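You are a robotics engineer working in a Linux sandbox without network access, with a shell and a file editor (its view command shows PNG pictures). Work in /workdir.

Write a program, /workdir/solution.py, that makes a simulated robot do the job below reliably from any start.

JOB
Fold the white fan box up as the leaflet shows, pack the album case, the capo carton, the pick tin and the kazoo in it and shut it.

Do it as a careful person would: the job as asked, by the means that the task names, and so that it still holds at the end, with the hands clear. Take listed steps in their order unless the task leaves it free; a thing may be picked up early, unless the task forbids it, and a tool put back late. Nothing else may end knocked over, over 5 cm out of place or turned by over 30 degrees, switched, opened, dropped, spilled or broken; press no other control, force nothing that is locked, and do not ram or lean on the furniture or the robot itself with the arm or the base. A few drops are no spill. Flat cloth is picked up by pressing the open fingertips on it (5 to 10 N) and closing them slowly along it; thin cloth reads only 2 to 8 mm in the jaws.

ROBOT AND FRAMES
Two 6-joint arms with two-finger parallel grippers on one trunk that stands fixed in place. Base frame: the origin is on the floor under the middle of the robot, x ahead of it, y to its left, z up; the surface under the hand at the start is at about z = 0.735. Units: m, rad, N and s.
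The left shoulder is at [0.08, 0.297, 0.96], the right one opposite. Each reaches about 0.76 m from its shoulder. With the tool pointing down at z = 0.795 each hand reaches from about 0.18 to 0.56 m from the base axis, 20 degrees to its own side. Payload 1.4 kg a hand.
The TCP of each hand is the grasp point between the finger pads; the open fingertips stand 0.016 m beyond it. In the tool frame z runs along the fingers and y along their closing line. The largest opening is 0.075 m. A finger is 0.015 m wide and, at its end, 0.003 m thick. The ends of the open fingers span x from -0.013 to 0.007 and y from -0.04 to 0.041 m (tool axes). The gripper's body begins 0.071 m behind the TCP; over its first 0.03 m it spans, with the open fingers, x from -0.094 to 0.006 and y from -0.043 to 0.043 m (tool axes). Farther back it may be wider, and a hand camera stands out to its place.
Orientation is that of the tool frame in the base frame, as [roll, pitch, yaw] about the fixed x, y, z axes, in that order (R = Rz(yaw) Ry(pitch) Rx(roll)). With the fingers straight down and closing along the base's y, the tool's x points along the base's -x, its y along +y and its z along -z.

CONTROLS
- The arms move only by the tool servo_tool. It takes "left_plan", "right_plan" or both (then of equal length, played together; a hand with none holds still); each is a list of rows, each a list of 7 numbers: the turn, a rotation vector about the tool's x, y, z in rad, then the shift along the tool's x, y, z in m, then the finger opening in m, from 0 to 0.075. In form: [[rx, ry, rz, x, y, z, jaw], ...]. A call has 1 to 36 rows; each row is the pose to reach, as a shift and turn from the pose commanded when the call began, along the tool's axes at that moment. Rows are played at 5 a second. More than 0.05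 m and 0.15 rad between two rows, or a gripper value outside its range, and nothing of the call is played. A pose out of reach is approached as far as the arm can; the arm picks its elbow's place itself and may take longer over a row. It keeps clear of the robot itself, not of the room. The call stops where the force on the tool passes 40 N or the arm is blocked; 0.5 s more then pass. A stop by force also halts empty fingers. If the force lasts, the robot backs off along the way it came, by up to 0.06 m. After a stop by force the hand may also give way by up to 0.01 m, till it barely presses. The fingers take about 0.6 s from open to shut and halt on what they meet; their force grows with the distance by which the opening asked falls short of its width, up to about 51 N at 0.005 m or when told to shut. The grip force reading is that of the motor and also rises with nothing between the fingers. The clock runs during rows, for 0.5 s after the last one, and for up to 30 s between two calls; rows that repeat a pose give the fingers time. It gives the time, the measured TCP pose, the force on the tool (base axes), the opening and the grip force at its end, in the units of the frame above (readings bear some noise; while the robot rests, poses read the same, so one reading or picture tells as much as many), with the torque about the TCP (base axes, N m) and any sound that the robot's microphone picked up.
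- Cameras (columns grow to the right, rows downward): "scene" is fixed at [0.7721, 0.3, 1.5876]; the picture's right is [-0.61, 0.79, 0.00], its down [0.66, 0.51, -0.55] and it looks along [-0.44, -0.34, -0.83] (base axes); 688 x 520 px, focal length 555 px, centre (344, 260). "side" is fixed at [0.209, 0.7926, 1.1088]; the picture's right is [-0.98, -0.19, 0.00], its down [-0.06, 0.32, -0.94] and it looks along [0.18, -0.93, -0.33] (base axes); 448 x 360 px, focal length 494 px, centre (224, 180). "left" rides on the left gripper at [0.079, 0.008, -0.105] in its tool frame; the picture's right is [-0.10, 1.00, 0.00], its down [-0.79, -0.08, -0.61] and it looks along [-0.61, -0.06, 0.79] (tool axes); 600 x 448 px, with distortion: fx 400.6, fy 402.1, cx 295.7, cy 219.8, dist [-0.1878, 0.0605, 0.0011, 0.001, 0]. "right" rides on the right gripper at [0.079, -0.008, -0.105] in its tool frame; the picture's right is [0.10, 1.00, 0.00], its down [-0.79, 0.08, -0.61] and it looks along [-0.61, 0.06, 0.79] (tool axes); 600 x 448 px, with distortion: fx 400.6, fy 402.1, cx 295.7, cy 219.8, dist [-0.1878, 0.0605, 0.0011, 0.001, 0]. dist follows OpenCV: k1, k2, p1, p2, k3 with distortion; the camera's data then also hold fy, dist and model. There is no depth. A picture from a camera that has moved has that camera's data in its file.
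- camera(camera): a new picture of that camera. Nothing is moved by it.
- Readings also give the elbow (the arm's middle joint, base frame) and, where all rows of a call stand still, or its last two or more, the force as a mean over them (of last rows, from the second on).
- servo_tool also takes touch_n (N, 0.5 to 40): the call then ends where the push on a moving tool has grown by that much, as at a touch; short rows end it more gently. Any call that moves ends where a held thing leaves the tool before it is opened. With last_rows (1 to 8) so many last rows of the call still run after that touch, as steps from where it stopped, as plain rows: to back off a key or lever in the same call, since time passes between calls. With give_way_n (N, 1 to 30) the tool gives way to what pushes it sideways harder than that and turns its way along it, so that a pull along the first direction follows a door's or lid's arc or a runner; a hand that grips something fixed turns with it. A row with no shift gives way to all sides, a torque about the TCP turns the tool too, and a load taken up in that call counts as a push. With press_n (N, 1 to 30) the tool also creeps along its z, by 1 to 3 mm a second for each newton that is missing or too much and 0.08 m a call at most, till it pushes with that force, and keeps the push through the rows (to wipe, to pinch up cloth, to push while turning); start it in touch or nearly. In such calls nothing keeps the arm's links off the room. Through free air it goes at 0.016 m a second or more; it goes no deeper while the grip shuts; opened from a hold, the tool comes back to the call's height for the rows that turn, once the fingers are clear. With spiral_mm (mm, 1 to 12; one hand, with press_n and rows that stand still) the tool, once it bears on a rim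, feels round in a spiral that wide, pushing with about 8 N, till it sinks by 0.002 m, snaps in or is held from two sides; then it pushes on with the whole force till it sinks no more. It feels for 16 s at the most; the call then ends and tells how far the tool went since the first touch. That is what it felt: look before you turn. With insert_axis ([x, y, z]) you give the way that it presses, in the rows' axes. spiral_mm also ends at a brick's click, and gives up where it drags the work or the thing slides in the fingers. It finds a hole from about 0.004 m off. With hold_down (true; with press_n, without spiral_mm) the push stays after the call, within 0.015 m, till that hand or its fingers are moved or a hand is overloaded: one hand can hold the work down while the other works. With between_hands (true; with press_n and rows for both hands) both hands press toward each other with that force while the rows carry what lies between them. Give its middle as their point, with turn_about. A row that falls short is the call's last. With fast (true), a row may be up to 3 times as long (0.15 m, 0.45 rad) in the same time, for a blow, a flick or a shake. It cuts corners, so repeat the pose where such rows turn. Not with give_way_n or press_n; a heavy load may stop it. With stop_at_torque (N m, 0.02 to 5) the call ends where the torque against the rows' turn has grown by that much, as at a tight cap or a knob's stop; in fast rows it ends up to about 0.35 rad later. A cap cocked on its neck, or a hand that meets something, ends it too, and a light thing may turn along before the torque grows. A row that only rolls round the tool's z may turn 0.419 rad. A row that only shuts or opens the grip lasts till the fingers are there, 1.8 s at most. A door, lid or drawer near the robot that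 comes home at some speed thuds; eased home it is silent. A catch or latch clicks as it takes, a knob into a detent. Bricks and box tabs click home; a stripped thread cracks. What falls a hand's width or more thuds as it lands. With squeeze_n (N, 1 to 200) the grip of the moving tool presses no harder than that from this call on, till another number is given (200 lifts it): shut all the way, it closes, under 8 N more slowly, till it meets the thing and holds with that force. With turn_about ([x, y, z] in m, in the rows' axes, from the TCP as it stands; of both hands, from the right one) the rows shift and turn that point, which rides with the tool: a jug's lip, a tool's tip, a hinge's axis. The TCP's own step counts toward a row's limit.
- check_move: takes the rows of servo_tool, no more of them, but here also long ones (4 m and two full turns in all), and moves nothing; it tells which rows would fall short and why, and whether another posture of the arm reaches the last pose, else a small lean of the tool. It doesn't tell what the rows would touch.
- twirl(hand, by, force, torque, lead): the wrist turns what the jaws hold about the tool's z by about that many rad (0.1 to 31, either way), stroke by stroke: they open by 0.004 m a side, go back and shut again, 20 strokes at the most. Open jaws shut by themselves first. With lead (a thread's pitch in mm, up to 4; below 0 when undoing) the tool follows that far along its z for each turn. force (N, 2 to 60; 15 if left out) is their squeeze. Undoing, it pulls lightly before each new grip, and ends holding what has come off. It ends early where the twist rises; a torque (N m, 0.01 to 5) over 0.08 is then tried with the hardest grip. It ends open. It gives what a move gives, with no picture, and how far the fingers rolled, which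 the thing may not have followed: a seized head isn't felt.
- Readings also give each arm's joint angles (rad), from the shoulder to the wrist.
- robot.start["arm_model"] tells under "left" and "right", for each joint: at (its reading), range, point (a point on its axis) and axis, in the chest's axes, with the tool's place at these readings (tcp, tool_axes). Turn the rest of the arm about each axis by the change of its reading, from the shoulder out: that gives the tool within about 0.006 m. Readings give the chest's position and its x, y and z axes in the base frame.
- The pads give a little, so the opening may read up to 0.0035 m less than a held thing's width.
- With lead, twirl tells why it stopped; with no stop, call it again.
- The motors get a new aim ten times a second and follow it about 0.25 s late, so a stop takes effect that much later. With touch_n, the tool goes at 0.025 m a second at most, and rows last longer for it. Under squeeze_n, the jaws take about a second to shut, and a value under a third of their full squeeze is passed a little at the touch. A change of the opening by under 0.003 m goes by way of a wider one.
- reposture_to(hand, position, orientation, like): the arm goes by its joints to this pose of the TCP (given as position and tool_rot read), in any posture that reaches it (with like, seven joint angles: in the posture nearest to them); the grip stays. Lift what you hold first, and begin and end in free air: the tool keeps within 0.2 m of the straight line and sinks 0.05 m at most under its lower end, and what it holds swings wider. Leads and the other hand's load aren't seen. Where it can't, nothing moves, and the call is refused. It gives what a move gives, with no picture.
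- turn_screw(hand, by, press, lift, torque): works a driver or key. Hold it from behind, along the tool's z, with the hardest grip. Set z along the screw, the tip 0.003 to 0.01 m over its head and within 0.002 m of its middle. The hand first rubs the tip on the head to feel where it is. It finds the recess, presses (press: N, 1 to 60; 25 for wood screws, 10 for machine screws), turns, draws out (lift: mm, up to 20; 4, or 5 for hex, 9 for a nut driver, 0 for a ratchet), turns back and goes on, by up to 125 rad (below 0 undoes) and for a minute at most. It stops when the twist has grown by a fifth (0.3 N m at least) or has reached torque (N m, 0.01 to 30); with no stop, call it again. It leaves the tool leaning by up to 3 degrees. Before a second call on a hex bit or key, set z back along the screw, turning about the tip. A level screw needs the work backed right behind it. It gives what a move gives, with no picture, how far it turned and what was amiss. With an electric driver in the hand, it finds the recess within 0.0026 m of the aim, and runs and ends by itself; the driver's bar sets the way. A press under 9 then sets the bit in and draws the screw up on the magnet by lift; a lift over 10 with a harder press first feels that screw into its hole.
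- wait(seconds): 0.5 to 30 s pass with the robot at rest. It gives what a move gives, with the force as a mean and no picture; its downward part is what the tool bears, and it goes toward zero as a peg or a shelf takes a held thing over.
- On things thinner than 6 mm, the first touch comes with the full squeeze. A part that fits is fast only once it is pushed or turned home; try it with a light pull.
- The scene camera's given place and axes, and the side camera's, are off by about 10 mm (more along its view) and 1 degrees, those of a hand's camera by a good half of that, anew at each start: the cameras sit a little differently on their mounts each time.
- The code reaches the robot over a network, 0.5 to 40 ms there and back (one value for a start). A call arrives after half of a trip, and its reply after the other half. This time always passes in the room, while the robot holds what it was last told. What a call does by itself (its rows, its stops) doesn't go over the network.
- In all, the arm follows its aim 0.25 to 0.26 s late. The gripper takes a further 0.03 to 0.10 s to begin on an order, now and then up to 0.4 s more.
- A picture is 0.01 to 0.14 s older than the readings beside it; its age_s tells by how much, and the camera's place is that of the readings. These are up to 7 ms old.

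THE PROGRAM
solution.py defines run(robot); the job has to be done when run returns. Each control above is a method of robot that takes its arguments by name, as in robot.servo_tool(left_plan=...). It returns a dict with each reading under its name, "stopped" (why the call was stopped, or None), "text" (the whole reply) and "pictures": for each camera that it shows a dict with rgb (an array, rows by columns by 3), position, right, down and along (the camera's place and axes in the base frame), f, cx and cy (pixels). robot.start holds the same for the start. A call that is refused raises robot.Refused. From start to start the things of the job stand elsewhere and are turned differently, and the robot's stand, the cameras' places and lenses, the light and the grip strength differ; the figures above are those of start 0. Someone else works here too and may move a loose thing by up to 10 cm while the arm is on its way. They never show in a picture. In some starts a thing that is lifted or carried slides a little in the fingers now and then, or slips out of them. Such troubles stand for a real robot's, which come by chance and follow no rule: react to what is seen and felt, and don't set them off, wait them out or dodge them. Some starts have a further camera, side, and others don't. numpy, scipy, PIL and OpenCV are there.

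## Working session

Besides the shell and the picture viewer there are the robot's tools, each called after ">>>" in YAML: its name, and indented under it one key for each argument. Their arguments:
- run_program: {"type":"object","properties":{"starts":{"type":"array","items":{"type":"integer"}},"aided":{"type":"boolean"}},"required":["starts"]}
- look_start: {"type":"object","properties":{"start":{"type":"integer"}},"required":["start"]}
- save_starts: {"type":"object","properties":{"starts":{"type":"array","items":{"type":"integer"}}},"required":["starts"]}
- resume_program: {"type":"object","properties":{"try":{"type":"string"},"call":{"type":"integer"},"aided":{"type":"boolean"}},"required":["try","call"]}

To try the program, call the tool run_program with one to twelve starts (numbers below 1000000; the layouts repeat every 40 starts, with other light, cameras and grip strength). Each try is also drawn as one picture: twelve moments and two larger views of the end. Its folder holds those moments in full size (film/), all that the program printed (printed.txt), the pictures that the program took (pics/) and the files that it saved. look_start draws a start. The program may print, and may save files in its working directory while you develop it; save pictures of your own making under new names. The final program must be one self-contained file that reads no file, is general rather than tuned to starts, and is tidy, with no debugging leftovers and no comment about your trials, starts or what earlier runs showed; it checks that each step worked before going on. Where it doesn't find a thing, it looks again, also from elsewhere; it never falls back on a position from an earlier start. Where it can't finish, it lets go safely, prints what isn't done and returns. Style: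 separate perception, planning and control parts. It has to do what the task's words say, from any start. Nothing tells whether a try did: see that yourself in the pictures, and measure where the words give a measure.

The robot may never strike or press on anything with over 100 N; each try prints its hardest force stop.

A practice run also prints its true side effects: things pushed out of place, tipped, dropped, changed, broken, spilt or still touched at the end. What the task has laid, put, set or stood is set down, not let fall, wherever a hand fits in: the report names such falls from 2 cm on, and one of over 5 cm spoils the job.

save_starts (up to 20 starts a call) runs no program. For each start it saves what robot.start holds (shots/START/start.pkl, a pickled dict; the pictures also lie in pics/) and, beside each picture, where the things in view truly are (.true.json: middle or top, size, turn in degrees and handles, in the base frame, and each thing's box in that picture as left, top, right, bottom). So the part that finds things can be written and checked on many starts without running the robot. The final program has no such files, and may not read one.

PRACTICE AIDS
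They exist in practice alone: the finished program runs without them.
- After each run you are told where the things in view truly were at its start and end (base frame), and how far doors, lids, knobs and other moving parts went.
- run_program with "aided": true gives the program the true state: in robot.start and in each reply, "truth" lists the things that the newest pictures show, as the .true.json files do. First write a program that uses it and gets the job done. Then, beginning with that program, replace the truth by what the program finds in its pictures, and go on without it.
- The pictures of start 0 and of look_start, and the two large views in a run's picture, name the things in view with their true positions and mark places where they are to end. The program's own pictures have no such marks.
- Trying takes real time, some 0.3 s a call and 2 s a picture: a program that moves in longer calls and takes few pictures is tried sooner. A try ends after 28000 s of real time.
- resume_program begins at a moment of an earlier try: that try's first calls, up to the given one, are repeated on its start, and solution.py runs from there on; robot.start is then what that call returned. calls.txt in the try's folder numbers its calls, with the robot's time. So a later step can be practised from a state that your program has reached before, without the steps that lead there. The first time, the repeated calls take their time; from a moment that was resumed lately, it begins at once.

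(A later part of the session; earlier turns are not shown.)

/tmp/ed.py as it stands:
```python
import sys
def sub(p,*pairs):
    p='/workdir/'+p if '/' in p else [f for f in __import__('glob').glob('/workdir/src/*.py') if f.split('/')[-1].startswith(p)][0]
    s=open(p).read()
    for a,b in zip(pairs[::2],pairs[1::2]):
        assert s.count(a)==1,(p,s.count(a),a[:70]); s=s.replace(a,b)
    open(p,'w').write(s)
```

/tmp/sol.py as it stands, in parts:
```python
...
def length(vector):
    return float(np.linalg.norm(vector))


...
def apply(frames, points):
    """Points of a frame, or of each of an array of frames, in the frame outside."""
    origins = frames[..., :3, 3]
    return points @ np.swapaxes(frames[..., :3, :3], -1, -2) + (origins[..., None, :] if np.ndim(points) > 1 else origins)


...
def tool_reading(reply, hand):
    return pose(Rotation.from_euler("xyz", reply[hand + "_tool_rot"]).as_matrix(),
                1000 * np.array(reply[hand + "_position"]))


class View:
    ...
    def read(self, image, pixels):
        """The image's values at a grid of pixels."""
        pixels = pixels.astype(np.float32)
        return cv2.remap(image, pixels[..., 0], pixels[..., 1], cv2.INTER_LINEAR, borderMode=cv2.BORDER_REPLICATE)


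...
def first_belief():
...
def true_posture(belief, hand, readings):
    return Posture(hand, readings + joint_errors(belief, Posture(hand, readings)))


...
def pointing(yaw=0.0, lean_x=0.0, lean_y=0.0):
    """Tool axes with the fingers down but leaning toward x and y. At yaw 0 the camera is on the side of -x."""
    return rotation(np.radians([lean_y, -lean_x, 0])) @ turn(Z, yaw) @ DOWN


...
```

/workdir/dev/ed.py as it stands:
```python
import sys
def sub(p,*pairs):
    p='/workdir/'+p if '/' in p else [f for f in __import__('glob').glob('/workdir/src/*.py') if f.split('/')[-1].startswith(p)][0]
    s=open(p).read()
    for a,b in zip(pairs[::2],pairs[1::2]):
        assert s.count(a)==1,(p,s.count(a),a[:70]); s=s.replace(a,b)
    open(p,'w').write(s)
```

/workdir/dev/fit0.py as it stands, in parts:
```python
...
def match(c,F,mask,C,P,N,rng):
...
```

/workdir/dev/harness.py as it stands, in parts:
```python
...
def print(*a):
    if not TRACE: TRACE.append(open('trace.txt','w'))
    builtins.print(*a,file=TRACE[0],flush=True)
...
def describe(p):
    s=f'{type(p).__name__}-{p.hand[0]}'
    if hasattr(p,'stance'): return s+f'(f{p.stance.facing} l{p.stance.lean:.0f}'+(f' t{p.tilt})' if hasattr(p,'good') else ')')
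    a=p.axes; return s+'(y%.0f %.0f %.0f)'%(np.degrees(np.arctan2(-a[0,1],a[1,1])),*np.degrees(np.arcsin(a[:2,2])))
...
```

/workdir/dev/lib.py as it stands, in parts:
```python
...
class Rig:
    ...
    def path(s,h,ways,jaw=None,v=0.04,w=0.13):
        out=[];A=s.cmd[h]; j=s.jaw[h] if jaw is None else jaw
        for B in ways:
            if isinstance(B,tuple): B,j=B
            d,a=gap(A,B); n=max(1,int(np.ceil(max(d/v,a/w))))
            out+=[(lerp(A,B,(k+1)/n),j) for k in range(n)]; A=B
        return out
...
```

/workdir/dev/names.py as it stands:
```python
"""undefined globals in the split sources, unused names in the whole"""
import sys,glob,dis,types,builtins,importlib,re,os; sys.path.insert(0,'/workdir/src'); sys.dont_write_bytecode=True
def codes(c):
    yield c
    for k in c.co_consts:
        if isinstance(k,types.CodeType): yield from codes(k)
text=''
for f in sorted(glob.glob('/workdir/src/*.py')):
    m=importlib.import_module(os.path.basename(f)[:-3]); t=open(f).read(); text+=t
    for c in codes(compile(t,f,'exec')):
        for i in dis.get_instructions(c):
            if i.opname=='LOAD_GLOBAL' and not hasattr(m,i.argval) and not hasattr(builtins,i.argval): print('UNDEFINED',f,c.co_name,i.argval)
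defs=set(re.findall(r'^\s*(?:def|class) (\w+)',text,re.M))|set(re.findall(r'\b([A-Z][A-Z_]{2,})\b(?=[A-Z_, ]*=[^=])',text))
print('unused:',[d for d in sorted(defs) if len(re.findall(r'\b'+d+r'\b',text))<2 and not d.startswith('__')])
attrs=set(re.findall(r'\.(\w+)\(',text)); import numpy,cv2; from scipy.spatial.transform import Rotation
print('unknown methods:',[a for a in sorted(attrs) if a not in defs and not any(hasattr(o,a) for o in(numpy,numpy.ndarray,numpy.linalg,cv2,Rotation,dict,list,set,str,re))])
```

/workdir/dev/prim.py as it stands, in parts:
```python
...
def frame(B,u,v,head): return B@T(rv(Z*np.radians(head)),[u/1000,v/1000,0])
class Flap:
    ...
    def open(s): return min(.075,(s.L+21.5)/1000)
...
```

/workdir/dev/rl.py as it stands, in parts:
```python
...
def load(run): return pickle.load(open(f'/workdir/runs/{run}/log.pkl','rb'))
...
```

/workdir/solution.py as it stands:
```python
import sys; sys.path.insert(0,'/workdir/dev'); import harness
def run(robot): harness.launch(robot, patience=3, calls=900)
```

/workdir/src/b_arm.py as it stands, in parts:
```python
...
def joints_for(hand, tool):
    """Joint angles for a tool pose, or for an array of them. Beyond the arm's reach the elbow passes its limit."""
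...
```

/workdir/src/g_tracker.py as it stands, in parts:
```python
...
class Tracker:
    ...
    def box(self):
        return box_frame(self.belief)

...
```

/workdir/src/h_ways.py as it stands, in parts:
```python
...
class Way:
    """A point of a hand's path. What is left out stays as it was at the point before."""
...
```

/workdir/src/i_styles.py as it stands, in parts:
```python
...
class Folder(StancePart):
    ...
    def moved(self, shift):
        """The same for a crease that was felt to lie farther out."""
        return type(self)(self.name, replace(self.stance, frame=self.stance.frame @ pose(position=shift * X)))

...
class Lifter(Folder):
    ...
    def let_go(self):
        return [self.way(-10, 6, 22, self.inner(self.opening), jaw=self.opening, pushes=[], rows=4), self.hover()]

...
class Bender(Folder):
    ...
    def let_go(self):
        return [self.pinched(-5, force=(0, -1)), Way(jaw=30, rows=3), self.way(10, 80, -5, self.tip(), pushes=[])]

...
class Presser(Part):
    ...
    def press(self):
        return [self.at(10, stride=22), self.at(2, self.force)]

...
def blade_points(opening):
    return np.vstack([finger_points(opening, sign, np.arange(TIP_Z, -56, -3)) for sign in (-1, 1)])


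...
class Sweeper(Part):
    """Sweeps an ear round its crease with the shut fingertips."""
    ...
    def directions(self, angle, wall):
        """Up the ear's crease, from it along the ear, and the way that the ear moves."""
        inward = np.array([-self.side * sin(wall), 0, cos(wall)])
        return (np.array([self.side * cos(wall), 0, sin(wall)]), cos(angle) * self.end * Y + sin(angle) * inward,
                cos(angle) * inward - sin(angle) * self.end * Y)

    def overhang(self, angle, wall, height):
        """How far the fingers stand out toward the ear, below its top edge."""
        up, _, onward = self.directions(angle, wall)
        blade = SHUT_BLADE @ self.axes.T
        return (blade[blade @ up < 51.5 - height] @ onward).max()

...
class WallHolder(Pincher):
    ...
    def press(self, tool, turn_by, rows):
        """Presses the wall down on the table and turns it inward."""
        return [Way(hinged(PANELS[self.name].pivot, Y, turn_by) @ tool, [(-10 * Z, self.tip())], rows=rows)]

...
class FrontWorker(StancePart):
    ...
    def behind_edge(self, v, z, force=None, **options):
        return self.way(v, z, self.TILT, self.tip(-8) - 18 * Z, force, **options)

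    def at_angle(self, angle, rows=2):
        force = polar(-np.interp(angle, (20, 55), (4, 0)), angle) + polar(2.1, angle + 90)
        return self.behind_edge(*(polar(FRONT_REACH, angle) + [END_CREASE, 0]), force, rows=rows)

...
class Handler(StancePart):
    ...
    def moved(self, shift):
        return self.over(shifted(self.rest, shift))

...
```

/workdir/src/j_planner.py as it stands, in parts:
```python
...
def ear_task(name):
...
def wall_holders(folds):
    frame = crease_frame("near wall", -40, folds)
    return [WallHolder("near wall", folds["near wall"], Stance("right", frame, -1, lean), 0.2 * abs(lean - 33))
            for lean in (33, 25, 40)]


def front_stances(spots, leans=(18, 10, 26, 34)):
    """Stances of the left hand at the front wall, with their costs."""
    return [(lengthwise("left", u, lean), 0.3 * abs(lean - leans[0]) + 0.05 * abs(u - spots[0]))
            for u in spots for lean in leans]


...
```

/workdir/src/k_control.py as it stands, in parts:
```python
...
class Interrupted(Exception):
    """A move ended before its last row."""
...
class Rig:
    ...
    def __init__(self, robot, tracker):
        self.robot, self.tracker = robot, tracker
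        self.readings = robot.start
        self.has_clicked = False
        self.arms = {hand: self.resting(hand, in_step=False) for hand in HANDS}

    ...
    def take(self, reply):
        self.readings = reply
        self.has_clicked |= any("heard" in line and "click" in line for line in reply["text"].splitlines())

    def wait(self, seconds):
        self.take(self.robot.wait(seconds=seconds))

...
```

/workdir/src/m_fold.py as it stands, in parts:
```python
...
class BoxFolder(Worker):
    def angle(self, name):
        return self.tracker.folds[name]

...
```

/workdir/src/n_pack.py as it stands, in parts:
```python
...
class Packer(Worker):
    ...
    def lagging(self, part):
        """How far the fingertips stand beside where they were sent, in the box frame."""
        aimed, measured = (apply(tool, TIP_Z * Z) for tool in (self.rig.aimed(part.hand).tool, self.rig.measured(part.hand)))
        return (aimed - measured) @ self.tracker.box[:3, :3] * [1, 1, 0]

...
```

```bash
cd /workdir && for r in 8 12 28 35 17 26; do echo == $r; grep -A7 "^front wall" runs/102_start$r/trace.txt | grep -v "^wall top" | head -6 | cut -c1-130; n=$(grep "^front wall" runs/102_start$r/trace.txt | sed 's/.*@\([0-9]*\).*/\1/'); m=$(grep "^wall top" runs/102_start$r/trace.txt | sed 's/.*@\([0-9]*\).*/\1/'); python dev/lc.py 102_start$r $n $m | grep -E ":15[1235] " | cut -c1-250; done
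```

```text
== 8
front wall @156 t368
   Scooper-l(f-1 l10) WallHolder-r(f-1 l25)
 [169] l+r box [ 376 -247  -16] e[7.8 6.3 0.6] FW=43/48
  carry to [ 420. -170.  -10.]
 [176] r box [ 419 -174  -11] e[7.  7.5 1.2] FW=47/48 NS=79/76
  [178] ['crease_wall_top:164'] stopped in row 8 (left hand): the force on the tool passed its limit at 44 N (the readings are fro
162 raise_front_wall:151 t378  R tip[-83. -36.  70.] aim[-83. -35.  71.] F[-2.  1. -0.] w2.0 g60 | [ 386. -242.  -15.] e [4. 6. 2.] NS=80 BW=-13 T=13 
163 raise_front_wall:152 t380  L tip[ 18. 182.   4.] aim[ 19. 187.   7.] F[-3.  2.  0.] w2.9 g0 R tip[-84. -38.  70.] aim[-83. -35.  71.] F[ 0.  0. -1.] w2.0 g60 | [ 385. -244.  -15.] e [5. 8. 2.]  
164 raise_front_wall:153 t382  L tip[ 14. 171.  16.] aim[ 19. 184.  16.] F[ 2.  2. -2.] w2.9 g0 R tip[-108.  -45.   20.] aim[-95. -35.  20.] F[-3. -7. 26.] w2.0 g59 | [ 367. -253.  -17.] e [22. 17.  4.] NS=82 FW=9 WT=5 IW=4 BW=0 T=0 
165 raise_front_wall:155 t389  L tip[16. 77. 87.] aim[16. 85. 84.] F[-2.  3.  0.] w2.9 g0 R tip[-95. -36.  19.] aim[-83. -25.  20.] F[-3. -5. 25.] w2.0 g60 | [ 367. -253.  -18.] e [8. 7. 2.] ffe=91 nfe=90 FW=90 
== 12
front wall @130 t333
  carry to [ 395. -295.  -10.]
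 [137] r box [ 396 -295  -10] e[ -3.6 -11.   -3. ] NS=72/69
   Scooper-l(f-1 l18) WallHolder-r(f-1 l33)
 [150] l+r box [ 387 -305  -12] e[ -1.  -12.5  -2.5] FW=44/48
  carry to [ 420. -195.  -20.]
143 raise_front_wall:151 t365  R tip[-83. -35.  72.] aim[-84. -35.  72.] F[-2.  1. -1.] w2.0 g56 | [ 403. -283.   -8.] e [ -7. -12.  -2.] NS=77 BW=-13 T=13 
144 raise_front_wall:152 t367  L tip[ -5. 183.   9.] aim[ -4. 188.   8.] F[-0.  1.  1.] w2.0 g0 | [ 402. -285.   -8.] e [ -6. -10.  -2.]  
145 raise_front_wall:153 t369  L tip[-10. 171.  20.] aim[ -4. 184.  17.] F[-1.  1. -2.] w2.0 g0 R tip[-104.  -41.   23.] aim[-96. -35.  21.] F[-3. -4. 25.] w2.1 g56 | [ 388. -292.  -10.] e [ 8. -4.  0.] NS=79 FW=13 WT=7 IW=6 BW=0 T=0 
146 raise_front_wall:155 t376  L tip[-7. 76. 92.] aim[-9. 86. 85.] F[-2.  4.  1.] w2.0 g0 R tip[-93. -35.  22.] aim[-86. -28.  21.] F[-3. -4. 22.] w2.1 g56 | [ 388. -292.  -10.] e [ -3. -12.  -2.] FS=76 ffe=92 nfe=91 FW=91 
== 28
front wall @137 t354
  carry to [ 395. -320.  -10.]
   Scooper-l(f-1 l26) WallHolder-r(f-1 l25)
 [157] l+r box [ 389 -326  -11] e[-17.8  -7.5  -2.3] FW=47/48
  carry to [ 420. -170.  -30.]
 [164] r box [ 421 -171  -31] e[-13.4  -7.6  -2.7] 
150 raise_front_wall:151 t384  R tip[-84. -36.  70.] aim[-83. -35.  71.] F[-2.  0. -0.] w1.9 g56 | [ 420. -313.   -7.] e [-23.  -7.  -2.] NS=79 BW=-13 T=13 
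151 raise_front_wall:152 t386  L tip[ -5. 182.  11.] aim[ -2. 189.   9.] F[-2.  4.  1.] w1.8 g0 | [ 420. -315.   -8.] e [-23.  -5.  -1.]  
152 raise_front_wall:153 t388  L tip[-10. 172.  20.] aim[ -2. 185.  18.] F[-1.  2. -1.] w1.4 g0 R tip[-103.  -38.   19.] aim[-95. -35.  20.] F[-3. -5. 21.] w2.1 g55 | [ 406. -319.   -9.] e [-9. -1. -0.] NS=81 FW=13 WT=7 IW=6 BW=0 T=0 
153 raise_front_wall:155 t395  L tip[-10.  78.  92.] aim[-10.  86.  86.] F[-1.  5.  0.] w1.6 g0 R tip[-96. -34.  19.] aim[-88. -30.  20.] F[-2. -2. 19.] w2.1 g56 | [ 406. -319.   -9.] e [-16.  -7.  -2.] FS=76 ffe=92 nfe=92 FW=91 
== 35
front wall @150 t384
  carry to [ 445. -145.   10.]
   Scooper-l(f-1 l18) WallHolder-r(f-1 l33)
 [170] l+r box [ 438 -156    7] e[1.4 7.2 1.4] FW=44/48
  carry to [ 445. -120.    0.]
   Creaser-l(f-1 l26) WallHolder-r(f-1 l40)
163 raise_front_wall:151 t415  R tip[-84. -35.  71.] aim[-83. -35.  72.] F[ 0. -1. -1.] w2.0 g60 | [ 447. -150.    9.] e [-5.  3.  1.] NS=80 BW=-13 T=13 
164 raise_front_wall:152 t417  L tip[ -2. 186.   8.] aim[ -4. 188.   8.] F[-0.  3. -0.] w2.2 g0 R tip[-84. -37.  70.] aim[-83. -35.  72.] F[-0. -0.  0.] w2.0 g60 | [ 447. -153.    8.] e [-5.  6.  2.]  
165 raise_front_wall:153 t419  L tip[ -5. 176.  20.] aim[ -4. 184.  17.] F[ 0.  2. -2.] w2.0 g0 R tip[-103.  -42.   22.] aim[-95. -35.  21.] F[-1. -4. 18.] w2.2 g60 | [ 437. -163.    6.] e [ 5. 16.  4.] NS=82 FW=11 WT=6 IW=5 BW=0 T=0 
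166 raise_front_wall:155 t426  L tip[-7. 76. 94.] aim[-9. 86. 85.] F[-0.  2.  0.] w2.2 g0 R tip[-95. -36.  22.] aim[-88. -29.  21.] F[-2. -3. 16.] w2.2 g60 | [ 437. -163.    6.] e [-0.  7.  2.] FS=75 ffe=91 nfe=90 FW=90 
== 17
front wall @149 t381
   Scooper-l(f-1 l18) WallHolder-r(f-1 l33)
 [162] l+r box [ 410 -106    7] e[2.4 7.8 1.4] FW=43/48
   Creaser-l(f-1 l18) WallHolder-r(f-1 l33)
 [168] l box [ 409 -106    8] e[3.8 7.  1.5] NS=77/82
  [169] ['crease_wall_top:172'] stopped in row 28 (left hand): the held thing left the tool; the commanded pose is now the measure
155 raise_front_wall:151 t392  R tip[-82. -37.  70.] aim[-83. -35.  72.] F[-3.  1. -0.] w2.1 g60 | [417. -97.   9.] e [-1.  3.  1.] NS=80 BW=-13 T=13 
156 raise_front_wall:152 t394  L tip[ -2. 185.  10.] aim[ -4. 188.   8.] F[0. 2. 0.] w2.7 g0 R tip[-82. -39.  70.] aim[-83. -35.  72.] F[-0. -1.  0.] w2.1 g60 | [ 418. -100.    9.] e [-2.  6.  1.]  
157 raise_front_wall:153 t396  L tip[ -4. 175.  21.] aim[ -4. 184.  17.] F[-0.  2. -2.] w2.7 g0 R tip[-103.  -44.   21.] aim[-95. -35.  21.] F[-4. -3. 24.] w2.1 g60 | [ 407. -114.    7.] e [ 9. 20.  3.] NS=83 FW=10 WT=6 IW=5 BW=0 T=0 
158 raise_front_wall:155 t403  L tip[-7. 76. 92.] aim[-9. 86. 85.] F[-1.  3.  0.] w2.7 g0 R tip[-93. -36.  21.] aim[-86. -27.  21.] F[-3. -4. 22.] w2.1 g60 | [ 408. -114.    6.] e [2. 7. 2.] FS=76 ffe=90 nfe=90 FW=90 
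== 26
front wall @140 t382
   Scooper-l(f-1 l18) WallHolder-r(f-1 l33)
 [153] l+r box [ 462 -132  -12] e[5.3 9.3 0.7] FW=46/46 NS=71/78
   Creaser-l(f-1 l26) WallHolder-r(f-1 l40)
  [161] ['crease_wall_top:172'] stopped in row 28 (left hand): the held thing left the tool; the commanded pose is now the measure
 [169] l+r box [ 464 -129  -13] e[ 3.9 12.8  1.5] FW=13/12 WT=62/63
146 raise_front_wall:151 t391  R tip[-83. -36.  71.] aim[-84. -35.  72.] F[-0.  1. -1.] w2.0 g58 | [ 470. -127.  -11.] e [-1.  8.  1.] NS=76 BW=-13 T=13 
147 raise_front_wall:152 t393  L tip[ 17. 182.   6.] aim[ 21. 188.   8.] F[-1.  2.  1.] w1.6 g0 | [ 469. -129.  -11.] e [-0. 10.  1.]  
148 raise_front_wall:153 t395  L tip[ 16. 172.  17.] aim[ 21. 184.  17.] F[-1.  3. -2.] w1.4 g0 R tip[-109.  -49.   20.] aim[-96. -35.  21.] F[-6. -9. 31.] w2.1 g58 | [ 450. -144.  -13.] e [19. 25.  3.] NS=80 FW=6 WT=3 IW=3 BW=0 T=0 
149 raise_front_wall:155 t402  L tip[15. 76. 91.] aim[16. 86. 85.] F[-2.  2.  1.] w1.6 g0 R tip[-95. -36.  20.] aim[-85. -22.  21.] F[-5. -7. 26.] w2.1 g58 | [ 453. -146.  -15.] e [ 4. 12.  3.] FS=75 ffe=89 nfe=89 FW=88 WT=6 IW=5 
```

```bash
cd /workdir && cat > dev/t_ear.py <<'E'
import sys,pickle,glob,re; sys.path[:0]=['/workdir/src','/workdir/dev']; sys.dont_write_bytecode=True
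from o_job import *
from harness import describe
styles={}
for name in EARS:
    for team in ear_task(name).teams:
        for p in team[0]: styles[name,describe(p)]=p
def crowd(p):
    wall=72; up,inward,_=p.directions(90,wall); pts=apply(p.at(p.farthest,wall,30).tool,blade_points(SHUT))-[p.side*SIDE_CREASE,0,0]
    # fill between blade corners
    a=pts.reshape(-1,4,3); pts=np.vstack([a[:,0]+(a[:,2]-a[:,0])*s for s in np.linspace(0,1,8)]+[a[:,1]+(a[:,3]-a[:,1])*s for s in np.linspace(0,1,8)])
    m=(pts@up<53.5)&(np.abs(pts[:,1])<80)
    return (pts[m]@inward).min() if m.any() else 99
rows=[]
for run in sorted(glob.glob('/workdir/runs/10[12]*')+glob.glob('/workdir/runs/09[78]*')):
    try: L=pickle.load(open(run+'/log.pkl','rb'))
    except Exception: continue
    tr=open(run+'/trace.txt').read().split('\n'); sty=None
    for i,l in enumerate(tr):
        for name in EARS:
            if l.startswith(name+' @'):
                n=int(l.split('@')[1].split()[0]); s=[x for x in tr[i:i+8] if 'Sweeper' in x]
                if not s: continue
                sty=re.match(r'\s*(Sweeper-.\([^)]*\))',s[0]).group(1)
                w=[k for k,c in enumerate(L['calls']) if c['n']>n and c['name']=='wait']
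                if not w: continue
                c=L['calls'][w[0]]; c2=L['calls'][min(w[0]+3,len(L['calls'])-1)]; p=styles.get((name,sty))
                h=sty[8]=='l' and 'left' or 'right'; b=first_belief(); b.mean[:]=c['belief']
                lag=length(apply(true_posture(b,h,joints_for(h,tool_reading(c['r'],h))).tool,TIP_Z*Z)-apply(c['aim'][h],TIP_Z*Z))
                rows.append((name,sty,round(crowd(p)) if p else None,round(p.cost,1) if p else None,round(c['truth'][1][name]),round(c2['truth'][1][name]),round(lag)))
import collections
g=collections.defaultdict(list)
for r in rows: g[r[:4]].append(r[4:])
for k in sorted(g,key=str): print(k,g[k][:7])
E
python dev/t_ear.py 2>&1 | cut -c1-200
```

```text
('far back ear', 'Sweeper-l(y47 12 -24)', None, None) [(138, 81, 11)]
('far back ear', 'Sweeper-r(y-0 12 0)', 26, np.float64(9.9)) [(145, 85, 11), (142, 83, 9), (145, 86, 11), (148, 88, 9), (143, 84, 4), (146, 86, 12), (154, 91, 9)]
('far back ear', 'Sweeper-r(y-2 -10 24)', 15, np.float64(0.5)) [(147, 87, 6)]
('far back ear', 'Sweeper-r(y-44 12 0)', 22, np.float64(10.2)) [(143, 84, 5), (139, 82, 5), (141, 83, 5), (140, 82, 5), (139, 82, 5), (143, 84, 5), (138, 81, 5)]
('far back ear', 'Sweeper-r(y-89 -10 12)', 25, np.float64(1.3)) [(138, 81, 6)]
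('far back ear', 'Sweeper-r(y-90 0 -12)', 27, np.float64(9.5)) [(142, 84, 7), (145, 86, 9), (145, 85, 10), (143, 84, 7), (147, 87, 7), (149, 88, 5)]
('far back ear', 'Sweeper-r(y-90 0 12)', 27, np.float64(4.7)) [(140, 82, 3), (142, 84, 3), (143, 84, 3), (148, 87, 1)]
('far back ear', 'Sweeper-r(y-90 0 24)', 26, np.float64(3.9)) [(145, 86, 2)]
('far back ear', 'Sweeper-r(y1 12 12)', 24, np.float64(7.9)) [(142, 84, 9)]
('far back ear', 'Sweeper-r(y3 12 24)', 21, np.float64(6.1)) [(135, 79, 4)]
('far back ear', 'Sweeper-r(y45 12 12)', None, None) [(151, 89, 4)]
('far back ear', 'Sweeper-r(y47 12 24)', 25, np.float64(9.7)) [(143, 82, 7)]
('far back ear', 'Sweeper-r(y48 0 24)', 23, np.float64(4.1)) [(140, 82, 7), (148, 87, 6)]
('far front ear', 'Sweeper-l(y-0 0 -24)', 23, np.float64(2.1)) [(132, 77, 11)]
('far front ear', 'Sweeper-l(y-3 12 -24)', 26, np.float64(6.1)) [(135, 79, 6)]
('far front ear', 'Sweeper-l(y47 12 -24)', 24, np.float64(7.8)) [(134, 78, 7), (135, 79, 7), (133, 78, 5), (135, 79, 6), (134, 79, 8), (135, 79, 8), (134, 78, 8)]
('far front ear', 'Sweeper-r(y-0 0 0)', 29, np.float64(5.4)) [(136, 80, 8)]
('far front ear', 'Sweeper-r(y-0 0 24)', 31, np.float64(11.4)) [(126, 73, 8), (51, 40, 5)]
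('far front ear', 'Sweeper-r(y-0 12 0)', 31, np.float64(9.9)) [(139, 82, 7), (137, 80, 8), (141, 83, 8), (138, 81, 8), (138, 81, 7), (138, 81, 6), (143, 84, 6)]
('far front ear', 'Sweeper-r(y-46 0 12)', 34, np.float64(10.8)) [(128, 75, 7)]
('far front ear', 'Sweeper-r(y45 12 12)', 27, np.float64(12.6)) [(140, 82, 4), (140, 82, 6), (138, 81, 7), (140, 82, 6), (138, 81, 4), (140, 82, 4), (140, 82, 6)]
('far front ear', 'Sweeper-r(y48 0 24)', 27, np.float64(10.4)) [(144, 85, 10), (144, 85, 10), (145, 86, 10)]
('far front ear', 'Sweeper-r(y92 -10 24)', 36, np.float64(9.3)) [(150, 88, 6)]
('near back ear', 'Sweeper-l(y-45 23 -23)', 25, np.float64(8.2)) [(130, 76, 11), (49, 25, 33)]
('near back ear', 'Sweeper-l(y-85 23 -23)', 29, np.float64(3.6)) [(128, 74, 12), (136, 80, 13)]
('near back ear', 'Sweeper-r(y-90 0 0)', 28, np.float64(6.4)) [(140, 82, 5), (142, 83, 4), (143, 84, 6), (142, 84, 6), (140, 82, 6), (143, 84, 3), (138, 81, 3)]
('near back ear', 'Sweeper-r(y-90 12 0)', 27, np.float64(2.8)) [(139, 82, 7), (138, 81, 5), (140, 82, 5), (139, 82, 4), (144, 85, 6), (146, 86, 4)]
('near back ear', 'Sweeper-r(y-90 24 0)', 26, np.float64(0.3)) [(143, 84, 4), (148, 87, 4)]
('near back ear', 'Sweeper-r(y-91 12 12)', 24, np.float64(0.9)) [(142, 84, 3), (142, 84, 4), (140, 83, 3), (143, 84, 3), (137, 80, 6)]
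('near back ear', 'Sweeper-r(y-93 24 12)', 20, np.float64(0.2)) [(150, 88, 6), (150, 89, 7), (139, 82, 4), (153, 90, 5), (152, 90, 7), (149, 88, 4)]
('near back ear', 'Sweeper-r(y85 23 23)', 25, np.float64(1.4)) [(143, 84, 6)]
('near back ear', 'Sweeper-r(y89 12 12)', 30, np.float64(6.3)) [(87, 49, 48)]
('near front ear', 'Sweeper-l(y-135 23 -23)', 23, np.float64(0.4)) [(115, 67, 30)]
('near front ear', 'Sweeper-l(y-85 23 -23)', 29, np.float64(1.4)) [(140, 82, 9), (145, 86, 11)]
('near front ear', 'Sweeper-l(y-87 12 -24)', 32, np.float64(3.8)) [(142, 83, 6)]
('near front ear', 'Sweeper-r(y137 24 12)', 18, np.float64(1.2)) [(133, 78, 11), (135, 80, 12)]
('near front ear', 'Sweeper-r(y138 24 0)', 14, np.float64(0.6)) [(124, 73, 5), (133, 78, 8)]
('near front ear', 'Sweeper-r(y87 12 24)', 36, np.float64(7.5)) [(138, 81, 11)]
('near front ear', 'Sweeper-r(y87 24 12)', 32, np.float64(1.6)) [(137, 80, 9)]
('near front ear', 'Sweeper-r(y89 12 12)', 34, np.float64(4.7)) [(139, 81, 9), (144, 84, 5), (136, 80, 10), (142, 83, 8)]
('near front ear', 'Sweeper-r(y90 0 0)', 32, np.float64(6.4)) [(138, 81, 5), (136, 80, 7), (137, 80, 5), (136, 80, 6), (136, 80, 5)]
('near front ear', 'Sweeper-r(y90 0 12)', 33, np.float64(9.5)) [(139, 82, 7), (140, 82, 6), (141, 83, 6), (142, 83, 8), (137, 81, 6), (144, 84, 6), (138, 81, 7)]
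('near front ear', 'Sweeper-r(y90 12 0)', 32, np.float64(2.8)) [(144, 84, 8), (143, 84, 6), (140, 82, 6)]
('near front ear', 'Sweeper-r(y90 24 0)', 30, np.float64(0.3)) [(140, 82, 6), (139, 82, 5)]
('near front ear', 'Sweeper-r(y91 12 -12)', 29, np.float64(0.9)) [(137, 81, 3)]
```

```bash
cd /workdir && sed -i 's/round(crowd(p)) if p else None/(round(p.overhang(110,77,33)),round(p.overhang(135,72,30))) if p else None/' dev/t_ear.py && python dev/t_ear.py 2>&1 | sed 's/np.float64//; s/Sweeper-//; s/ ear//' | cut -c1-130 | grep -E "front|near back"; python dev/lc.py 097_start2 0 0; grep -l "y89 12 12\|y-45 23 -23\|y-0 0 24" runs/09[78]*/trace.txt runs/10*/trace.txt
```

```text
('far front', 'l(y-0 0 -24)', (6, 9), (2.1)) [(132, 77, 11)]
('far front', 'l(y-3 12 -24)', (5, 7), (6.1)) [(135, 79, 6)]
('far front', 'l(y47 12 -24)', (5, 3), (7.8)) [(134, 78, 7), (135, 79, 7), (133, 78, 5), (135, 79, 6), (134, 79, 8), (135, 79, 8),
('far front', 'r(y-0 0 0)', (10, 14), (5.4)) [(136, 80, 8)]
('far front', 'r(y-0 0 24)', (19, 21), (11.4)) [(126, 73, 8), (51, 40, 5)]
('far front', 'r(y-0 12 0)', (9, 10), (9.9)) [(139, 82, 7), (137, 80, 8), (141, 83, 8), (138, 81, 8), (138, 81, 7), (138, 81, 6), 
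('far front', 'r(y-46 0 12)', (26, 24), (10.8)) [(128, 75, 7)]
('far front', 'r(y45 12 12)', (10, 4), (12.6)) [(140, 82, 4), (140, 82, 6), (138, 81, 7), (140, 82, 6), (138, 81, 4), (140, 82, 4)
('far front', 'r(y48 0 24)', (17, 11), (10.4)) [(144, 85, 10), (144, 85, 10), (145, 86, 10)]
('far front', 'r(y92 -10 24)', (15, 15), (9.3)) [(150, 88, 6)]
('near back', 'l(y-45 23 -23)', (19, 16), (8.2)) [(130, 76, 11), (49, 25, 33)]
('near back', 'l(y-85 23 -23)', (18, 19), (3.6)) [(128, 74, 12), (136, 80, 13)]
('near back', 'r(y-90 0 0)', (7, 7), (6.4)) [(140, 82, 5), (142, 83, 4), (143, 84, 6), (142, 84, 6), (140, 82, 6), (143, 84, 3), (
('near back', 'r(y-90 12 0)', (8, 8), (2.8)) [(139, 82, 7), (138, 81, 5), (140, 82, 5), (139, 82, 4), (144, 85, 6), (146, 86, 4)]
('near back', 'r(y-90 24 0)', (9, 11), (0.3)) [(143, 84, 4), (148, 87, 4)]
('near back', 'r(y-91 12 12)', (7, 7), (0.9)) [(142, 84, 3), (142, 84, 4), (140, 83, 3), (143, 84, 3), (137, 80, 6)]
('near back', 'r(y-93 24 12)', (7, 8), (0.2)) [(150, 88, 6), (150, 89, 7), (139, 82, 4), (153, 90, 5), (152, 90, 7), (149, 88, 4)]
('near back', 'r(y85 23 23)', (13, 14), (1.4)) [(143, 84, 6)]
('near back', 'r(y89 12 12)', (15, 14), (6.3)) [(87, 49, 48)]
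('near front', 'l(y-135 23 -23)', (13, 19), (0.4)) [(115, 67, 30)]
('near front', 'l(y-85 23 -23)', (13, 14), (1.4)) [(140, 82, 9), (145, 86, 11)]
('near front', 'l(y-87 12 -24)', (12, 10), (3.8)) [(142, 83, 6)]
('near front', 'r(y137 24 12)', (15, 13), (1.2)) [(133, 78, 11), (135, 80, 12)]
('near front', 'r(y138 24 0)', (10, 10), (0.6)) [(124, 73, 5), (133, 78, 8)]
('near front', 'r(y87 12 24)', (15, 15), (7.5)) [(138, 81, 11)]
('near front', 'r(y87 24 12)', (13, 15), (1.6)) [(137, 80, 9)]
('near front', 'r(y89 12 12)', (11, 11), (4.7)) [(139, 81, 9), (144, 84, 5), (136, 80, 10), (142, 83, 8)]
('near front', 'r(y90 0 0)', (7, 7), (6.4)) [(138, 81, 5), (136, 80, 7), (137, 80, 5), (136, 80, 6), (136, 80, 5)]
('near front', 'r(y90 0 12)', (10, 8), (9.5)) [(139, 82, 7), (140, 82, 6), (141, 83, 6), (142, 83, 8), (137, 81, 6), (144, 84, 6),
('near front', 'r(y90 12 0)', (8, 8), (2.8)) [(144, 84, 8), (143, 84, 6), (140, 82, 6)]
('near front', 'r(y90 24 0)', (9, 11), (0.3)) [(140, 82, 6), (139, 82, 5)]
('near front', 'r(y91 12 -12)', (7, 7), (0.9)) [(137, 81, 3)]
runs/098_start35/trace.txt
runs/101_start12/trace.txt
runs/101_start28/trace.txt
runs/101_start35/trace.txt
runs/102_start12/trace.txt
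runs/102_start17/trace.txt
runs/102_start18/trace.txt
runs/102_start28/trace.txt
```

```bash
cd /workdir && PYTHONPATH=dev:$PYTHONPATH python - <<'E'
from ed import sub
sub('l_','''    def check_holds(self, *parts, tolerance=22):
        """Makes sure that hands which press on the box haven't slipped off it."""
        for part in parts:
            tools = self.rig.measured(part.hand), self.rig.aimed(part.hand).tool
            if length(apply(tools[0], TIP_Z * Z) - apply(tools[1], TIP_Z * Z)) > tolerance:
                raise Interrupted(f"the {part.hand} hand has slipped")
''','''    def lag(self, part):
        """The way from the fingertips to where they were sent, in the box frame."""
        aimed, measured = (apply(tool, TIP_Z * Z) for tool in (self.rig.aimed(part.hand).tool, self.rig.measured(part.hand)))
        return (aimed - measured) @ self.tracker.box[:3, :3]

    def check_holds(self, *parts):
        """Makes sure that hands which press on the box haven't slipped off it."""
        for part in parts:
            if length(self.lag(part)) > 22:
                raise Interrupted(f"the {part.hand} hand has slipped")
''')
sub('n_','''    def lagging(self, part):
        """How far the fingertips stand beside where they were sent, in the box frame."""
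        aimed, measured = (apply(tool, TIP_Z * Z) for tool in (self.rig.aimed(part.hand).tool, self.rig.measured(part.hand)))
        return (aimed - measured) @ self.tracker.box[:3, :3] * [1, 1, 0]

''','',"lag = self.lagging(picker)","lag = self.lag(picker) * [1, 1, 0]","aimed.moved(self.lagging(aimed))","aimed.moved(self.lag(aimed) * [1, 1, 0])")
sub('m_','''        self.rig.wait(7)
        self.do((sweeper, sweeper.let_go(lean)))''','''        self.rig.wait(7)
        is_stuck = length(self.lag(sweeper)) > 20
        self.do((sweeper, sweeper.let_go(lean)))''','''        if self.angle(name) < 74:
            self.failed.append(sweeper)
        return self.angle(name) > sweeper.least''','''        if is_stuck or self.angle(name) < 74:
            self.failed.append(sweeper)
        return not is_stuck and self.angle(name) > sweeper.least''',
'''        self.do((holder, holder.press(held, 3, 6)), (scooper, [scooper.at_angle(18, rows=6)]))
''','''        self.do((holder, [Way(held, rows=5), *holder.press(held, 3, 4)]), (scooper, scooper.catch_edge()))
''',"tucker.take(12))","tucker.take(20))")
sub('i_','''    def __init__(self, hand, name, axes):
        self.hand, self.name, self.axes = hand, name, axes''','''    def __init__(self, hand, name, axes, cost):
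        self.hand, self.name, self.axes = hand, name, axes''',
'''        overhangs = [self.overhang(angle, WALLS_UP[self.works[0]] + 3, 21) / 30 for angle in (10, 45, 80)]
        self.cost = np.maximum(overhangs, 0.2) @ [12, 8, 2] - 4.4
''','''        wall = WALLS_UP[self.works[0]]
        overhangs = [self.overhang(angle, wall + 3, 21) for angle in (10, 45, 80)] + [self.overhang(130, wall - 5, 30)]
        self.cost = cost + np.maximum(np.subtract(overhangs, (6, 6, 6, 12)), 0) @ [0.4, 0.27, 0.07, 0.8]
''','''    def raise_wall(self):
        return [self.at_angle(angle) for angle in (25''','''    def catch_edge(self):
        """Carries the front edge while the box is set down."""
        return [self.behind_edge(189, 28, (-2.5, 1), rows=5), self.at_angle(18, rows=4)]

    def raise_wall(self):
        return [self.at_angle(angle) for angle in (25''')
sub('j_',"Sweeper(hand, name, pointing(yaw, lean_u, lean_v))","Sweeper(hand, name, pointing(yaw, lean_u, lean_v), 5 * (abs(yaw) > 90))","front_stances((10, -15))], wall_holders(EARS_IN)","front_stances((-15, 0))], wall_holders(EARS_IN)")
E
python dev/names.py; cat dev/stub.sh; grep -n "def move" -A50 src/k_control.py
```

```text
unused: ['run']
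unknown methods: ['camera', 'default_rng', 'group', 'product', 'reposture_to', 'servo_tool', 'standard_normal']
#!/bin/bash
printf "import sys; sys.path.insert(0,'/workdir/dev'); import harness\ndef run(robot): harness.launch(robot, $1)\n" > /workdir/solution.py
125:    def move(self, paths, frame=np.eye(4), squeeze=None, holding=False):
126-        """Plays paths, given by hand in a frame, together. Unless holding, it goes on where card leaves the fingers."""
127-        commands = {hand: self.commands(hand, frame, ways) for hand, ways in paths.items()}
128-        rows = self.rows_through([{hand: steps[min(number, len(steps) - 1)] for hand, steps in commands.items()}
129-                                  for number in range(max(map(len, commands.values())))])
130-        while rows:
131-            stopped = self.play(rows[:ROWS_A_CALL], squeeze)
132-            if "out of reach" in self.readings["text"]:
133-                self.arms.update({hand: self.resting(hand, in_step=False) for hand in (HANDS if stopped else paths)})
134-                raise Interrupted("a pose was out of reach")
135-            if not stopped:
136-                rows = rows[ROWS_A_CALL:]
137-            elif "left the tool" in stopped and not holding:
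138-                rows = self.taken_up_again(rows, stopped)
139-            else:
140-                self.arms = {hand: replace(self.resting(hand), was_stopped=True) for hand in HANDS}
141-                raise Interrupted(stopped)
142-
143-    def taken_up_again(self, rows, stopped):
144-        """The rows that a stop has left, for both hands, as it has unloaded both."""
145-        number = re.search(r"row (\d+)", stopped)
146-        still = {hand: Command(arm.command, arm.jaw, LOADED_STEP) for hand, arm in self.arms.items()}
147-        for hand, arm in self.arms.items():
148-            arm.command, arm.was_stopped = tool_reading(self.readings, hand), True
149-        first = min(int(number.group(1)) if number else ROWS_A_CALL, len(rows)) - 1
150-        return self.rows_through([{**still, **row} for row in rows[first:]])
151-
152-    def play(self, rows, squeeze):
153-        """Sends rows to the robot, and tells why it stopped, if it did."""
154-        options = {} if squeeze is None else {"squeeze_n": squeeze}
155-        for hand in rows[0]:
156-            steps = [(inverse(self.arms[hand].command) @ row[hand].tool, row[hand].jaw) for row in rows]
157-            options[hand + "_plan"] = [[*rotation_vector(step[:3, :3]).tolist(), *(step[:3, 3] / 1000).tolist(),
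158-                                        float(np.clip(jaw, 0, WIDEST)) / 1000] for step, jaw in steps]
159-            self.arms[hand].command = rows[-1][hand].tool
160-        try:
161-            self.take(self.robot.servo_tool(**options))
162-        except self.robot.Refused as refusal:
163-            self.arms = {hand: self.resting(hand, in_step=False) for hand in HANDS}
164-            raise Interrupted(str(refusal)) from refusal
165-        return self.readings["stopped"]
```

```bash
cd /workdir && dev/stub.sh "resume='/workdir/runs/102_start21/front_wall.pkl', patience=3, calls=900" && ls runs | tail -3
```

```text
102_start35
102_start38
102_start8
```

>>> resume_program:
  try: "102_start21"
  call: 152
  aided: true

```text
start 21: the program ran to its end; ended at 1269 s after 366 calls; force stops 0; side effects: fan box front is still touched; fan box roll is still touched; picture: runs/103_start21/film.png
truly, at the start (base frame, m): white fan box middle [0.341, -0.051, 0.736], turned 176.0 degrees; album case middle [0.356, 0.273, 0.754], turned -93.0 degrees; white fan box inside top [0.341, -0.053, 0.738], turned 176.0 degrees; capo carton middle [0.431, 0.27, 0.755], turned -90.0 degrees; pick tin middle [0.278, 0.275, 0.753], turned -96.0 degrees; kazoo middle [0.501, 0.268, 0.756], turned -96.0 degrees; white fan box right side middle [0.223, -0.044, 0.736], turned to 0.0 degrees (shut 90.0, open 0.0); white fan box right front ear middle [0.23, 0.064, 0.736], turned to -0.0 degrees (shut 90.0, open 0.0); goods board middle [0.39, 0.271, 0.739], turned -92.0 degrees; white fan box front wall middle [0.348, 0.057, 0.736], turned to -0.0 degrees (shut 90.0, open 0.0); white fan box wall top middle [0.35, 0.087, 0.736], turned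 to -0.0 degrees (shut 90.0, open 0.0); white fan box inner wall middle [0.352, 0.116, 0.736], turned to -0.0 degrees (shut 90.0, open 0.0); white fan box right back ear middle [0.217, -0.151, 0.736], turned to 0.0 degrees (shut 90.0, open 0.0); white fan box back wall middle [0.335, -0.159, 0.736], turned to -0.0 degrees (shut 90.0, open 0.0); white fan box left side middle [0.459, -0.058, 0.736], turned to 0.0 degrees (shut 90.0, open 0.0); white fan box left front ear middle [0.466, 0.049, 0.736], turned to -0.0 degrees (shut 90.0, open 0.0)
truly, at the end (base frame, m): white fan box middle [0.41, 0.006, 0.736], turned 179.0 degrees; album case middle [0.368, -0.028, 0.748], turned -95.0 degrees; white fan box inside top [0.41, 0.004, 0.738], turned 179.0 degrees; capo carton middle [0.384, 0.041, 0.749], turned 0.0 degrees; pick tin middle [0.422, -0.029, 0.747], turned -90.0 degrees; kazoo middle [0.466, -0.001, 0.75], turned -92.0 degrees; white fan box wall top middle [0.411, 0.084, 0.789], turned to 93.7 degrees (shut 90.0, open 0.0); white fan box front wall middle [0.412, 0.087, 0.763], turned to 90.5 degrees (shut 90.0, open 0.0); white fan box inner wall middle [0.411, 0.081, 0.763], turned to 86.7 degrees (shut 90.0, open 0.0); white fan box lid flap middle [0.411, 0.077, 0.764], turned to 85.1 degrees (shut 90.0, open 0.0); white fan box lid middle [0.41, -0.001, 0.788], turned to 93.5 degrees (shut 90.0, open 0.0); white fan box left front ear middle [0.474, 0.083, 0.763], turned to 90.0 degrees (shut 90.0, open 0.0); white fan box back wall middle [0.409, -0.077, 0.763], turned to 87.7 degrees (shut 90.0, open 0.0); white fan box right front ear middle [0.349, 0.085, 0.763], turned to 90.0 degrees (shut 90.0, open 0.0); white fan box right back ear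 middle [0.346, -0.071, 0.763], turned to 89.5 degrees (shut 90.0, open 0.0); white fan box left back ear middle [0.471, -0.074, 0.763], turned to 89.5 degrees (shut 90.0, open 0.0)
truly, parts that move: white fan box right side turns from 90 (shut) to 0 (open) degrees: 0 at the start, 0 to 127.5 on the way, 89.7 at the end; white fan box right front ear turns from 90 (shut) to 0 (open) degrees: -0 at the start, -0.1 to 114.9 on the way, 90 at the end; white fan box front wall turns from 90 (shut) to 0 (open) degrees: -0 at the start, -1.3 to 90.5 on the way, 90.5 at the end; white fan box wall top turns from 90 (shut) to 0 (open) degrees: -0 at the start, -0.2 to 108.2 on the way, 93.7 at the end; white fan box inner wall turns from 90 (shut) to 0 (open) degrees: -0 at the start, -0.1 to 108.8 on the way, 86.7 at the end; white fan box right back ear turns from 90 (shut) to 0 (open) degrees: 0 at the start, 0 to 152.3 on the way, 89.5 at the end; white fan box back wall turns from 90 (shut) to 0 (open) degrees: -0 at the start, -0.3 to 90.5 on the way, 87.7 at the end; white fan box left side turns from 90 (shut) to 0 (open) degrees: 0 at the start, 0 to 131.1 on the way, 89.7 at the end
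EXC Unfinished("the step with the lid didn't succeed") ['step:75', 'insist:38']
```

```bash
cd /workdir && cat runs/103_start21/trace.txt | cut -c1-190
```

```text
front wall @152 t411
 [156] l+r box [ 459 -105  -12] e[ 4.2 -0.1 -0.5] FS=78/77 ffe=83/82 fbe=85/86 NS=67/68 nfe=74/67 nbe=87/88
   Scooper-l(f-1 l10) WallHolder-r(f-1 l33)
 [165] l+r box [ 459 -113  -14] e[ 4.7 -1.3 -0.5] FW=45/46 NS=72/72
wall top @165 t441
   Creaser-l(f-1 l26) WallHolder-r(f-1 l33)
 [172] l box [ 460 -113  -14] e[ 5.1 -1.7 -0.6] NS=72/76
  [173] ['crease_wall_top:187'] stopped in row 28 (left hand): the held thing left the tool; the commanded pose is now the measured one
 [181] l+r box [ 461 -110  -14] e[4.7 2.6 0.3] FW=12/12 WT=64/63
inner wall @181 t477
   Roller-l(f-1 l26) WallHolder-r(f-1 l33)
  [198] ['roll_inner_wall:221'] stopped in row 2 (left hand): the held thing left the tool; the commanded pose is now the measured one
  [201] ['seat_tabs:233'] stopped in row 3 (left hand): the held thing left the tool; the commanded pose is now the measured one
  [205] ['seat_tabs:233'] stopped in row 4 (left hand): the held thing left the tool; the commanded pose is now the measured one
  [207] ['seat_tabs:233'] heard: click, click
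 [211] l+r box [ 467 -116  -16] e[ 0.5  2.  -0.2] FW=90/90 WT=74/80 IW=103/99 FS=87/89 ffe=88/90 NS=88/89 nfe=88/90
back wall @211 t537
 [217] l+r box [ 468 -117  -16] e[ 1.3  1.1 -0.3] WT=82/80 IW=98/99
   Tilter-l(f-1 l18) Presser-r(y31 14 33)
 [225] sc+r box [ 472 -118  -17] e[ 4.3 -0.7 -0.7] T=40/40
near wing @225 t574
   Lifter-r(f1 l0)
 [237] sc+r box [ 469 -117  -17] e[ 4.7 -1.  -0.6] nw=11/12
   Lifter-r(f1 l10)
 [251] sc+r box [ 469 -118  -17] e[ 3.9 -1.4 -0.5] nw=26/27
 [257] sc+r box [ 469 -118  -17] e[ 4.4 -1.4 -0.5] nw=36/37
   Bender-r(f1 l0)
 [267] sc+r box [ 467 -119  -16] e[ 3.3 -0.7  0.5] T=3/0 BW=28/32 nw=61/66
   Tilter-l(f-1 l18) Presser-r(y4 15 25)
 [277] sc+l box [ 467 -119  -17] e[ 3.5 -1.3  0.2] T=32/32 BW=-0/-0
 [284] sc+r box [ 468 -120  -17] e[ 4.  -1.8  0.1] T=40/40
   Overfolder-r(f-1 l20)
 [298] sc+r box [ 468 -119  -17] e[ 3.9 -1.7 -0.5] nw=92/91
far wing @298 t753
   Lifter-r(f-1 l10)
  [305] ['lift_flat:61'] stopped in row 30 (right hand): the arm was blocked (hand on something outside); the commanded pose is now the measured one
  interrupted: stopped in row 30 (right hand): the arm was blocked (hand on
 [309] sc+l+r box [ 469 -118  -17] e[ 4.8 -1.1 -0.4] fw=8/9 nw=98/91
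 [318] sc+r box [ 469 -118  -18] e[ 3.8 -0.4 -0.9] nw=90/91
   Lifter-r(f-1 l0)
 [332] sc+r box [ 469 -119  -19] e[ 3.4 -1.2  0.1] T=35/35
   Lifter-r(f-1 l20)
 [340] sc+r box [ 468 -118  -20] e[ 3.5 -1.2 -0.6] fw=23/24
 [346] sc+r box [ 468 -116  -21] e[ 3.5 -0.6 -0.5] fw=35/36 nw=87/91
   Bender-r(f-1 l0)
 [356] sc+r box [ 467 -114  -21] e[ 2.8 -0.9 -0.1] fw=65/66
   Overfolder-r(f1 l0)
 [366] sc+r box [ 467 -113  -21] e[ 3.4 -1.4 -0.1] fw=89/93
flap @366 t930
   Lifter-r(f1 l0)
 [376] sc+r box [ 471 -109  -22] e[ 3.8 -1.1 -0.8] F=10/10
 [382] sc+r box [ 473 -106  -22] e[ 3.2 -2.   0.1] F=23/23 fw=96/93
 [388] sc+r box [ 474 -104  -22] e[ 3.9 -2.1  0. ] F=36/34
   Bender-r(f1 l0)
 [396] sc+r box [ 474 -103  -22] e[ 3.7 -0.2  0.1] F=63/66
wings @396 t999
tray @396 t999
   Leveller-l(f-1 l26)
 [403] sc+l box [ 474 -102  -21] e[ 3.5 -0.3  0.6] T=-0/0 BW=37/35
album case @403 t1014
  carry to [370. -20. -10.]
   l(f-1 l15 t0) l(f-1 l15 t0)
 [425] l albu 0.90 e[ 8  0 -2] inbox[-44 -38  13   1] tilt0
capo carton @425 t1067
   l(f-1 l15 t0) l(f-1 l15 t0)
 [437] l LOST box [374 -21 -11] e[ 8.2 -1.4  5.7] 
 [437] l capo 0.96 e[8 0 0] inbox[-26  33  14 -90] tilt0
pick tin @437 t1093
   l(f-1 l15 t0) l(f-1 l15 t0)
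 [445] l LOST box [374 -21 -11] e[ 8.2 -1.4  5.7] 
 [446] sc box [369 -20 -16] e[ 2.8 -0.4  1.1] 
 [450] l pick 0.77 e[ 4 -4  4] inbox[ 13 -35  12   1] tilt0
kazoo @450 t1123
   l(f-1 l15 t0) l(f-1 l15 t0)
 [458] l box [369 -23 -17] e[ 2.8 -2.9  0.4] nbe=83/84 nw=91/91
 [462] l kazo 0.44 e[-12 -53  -3] inbox[56 -6 15  0] tilt0
   l(f1 l22 t-6) l(f-1 l22 t0)
 [464] l kazo 0.46 e[ -4 -30  -1] inbox[56 -6 15  0] tilt0
contents @464 t1153
 [466] l albu 0.82 e[  4  -6 -11] inbox[-44 -40  13  -5] tilt0
 [466] l capo 0.93 e[ 5 -4 -1] inbox[-26  33  14 -90] tilt0
 [466] l pick 0.71 e[ 4 -3  4] inbox[ 13 -35  12   1] tilt0
 [466] l kazo 0.75 e[ 8 -5  1] inbox[56 -6 15  0] tilt0
lid @466 t1157
  carry to [420. -20. -10.]
   Tucker-l(f-1 l18) LidPusher-r(f-1 l20)
  [480] ['shut_lid:316'] stopped in row 6 (left hand): the held thing left the tool; the commanded pose is now the measured one
  interrupted: the left hand has slipped
 [494] sc+l+r box [415  -1  -6] e[ 4.8 -8.2 -5.2] WT=82/90 IW=97/89 BW=87/88 L=93/94 F=87/85 fbe=85/90 fw=90/91 nbe=83/90
   Tucker-l(f-1 l10) LidPusher-r(f-1 l10)
  interrupted: the left hand has slipped
 [512] sc+l+r box [416   5  -2] e[ 5.6 -0.9 -0.5] WT=82/94 IW=97/87
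   Tucker-l(f-1 l26) LidPusher-r(f-1 l30)
  interrupted: the right hand has slipped
EXC Unfinished("the step with the lid didn't succeed") ['step:75', 'insist:38']
end @ 518
```

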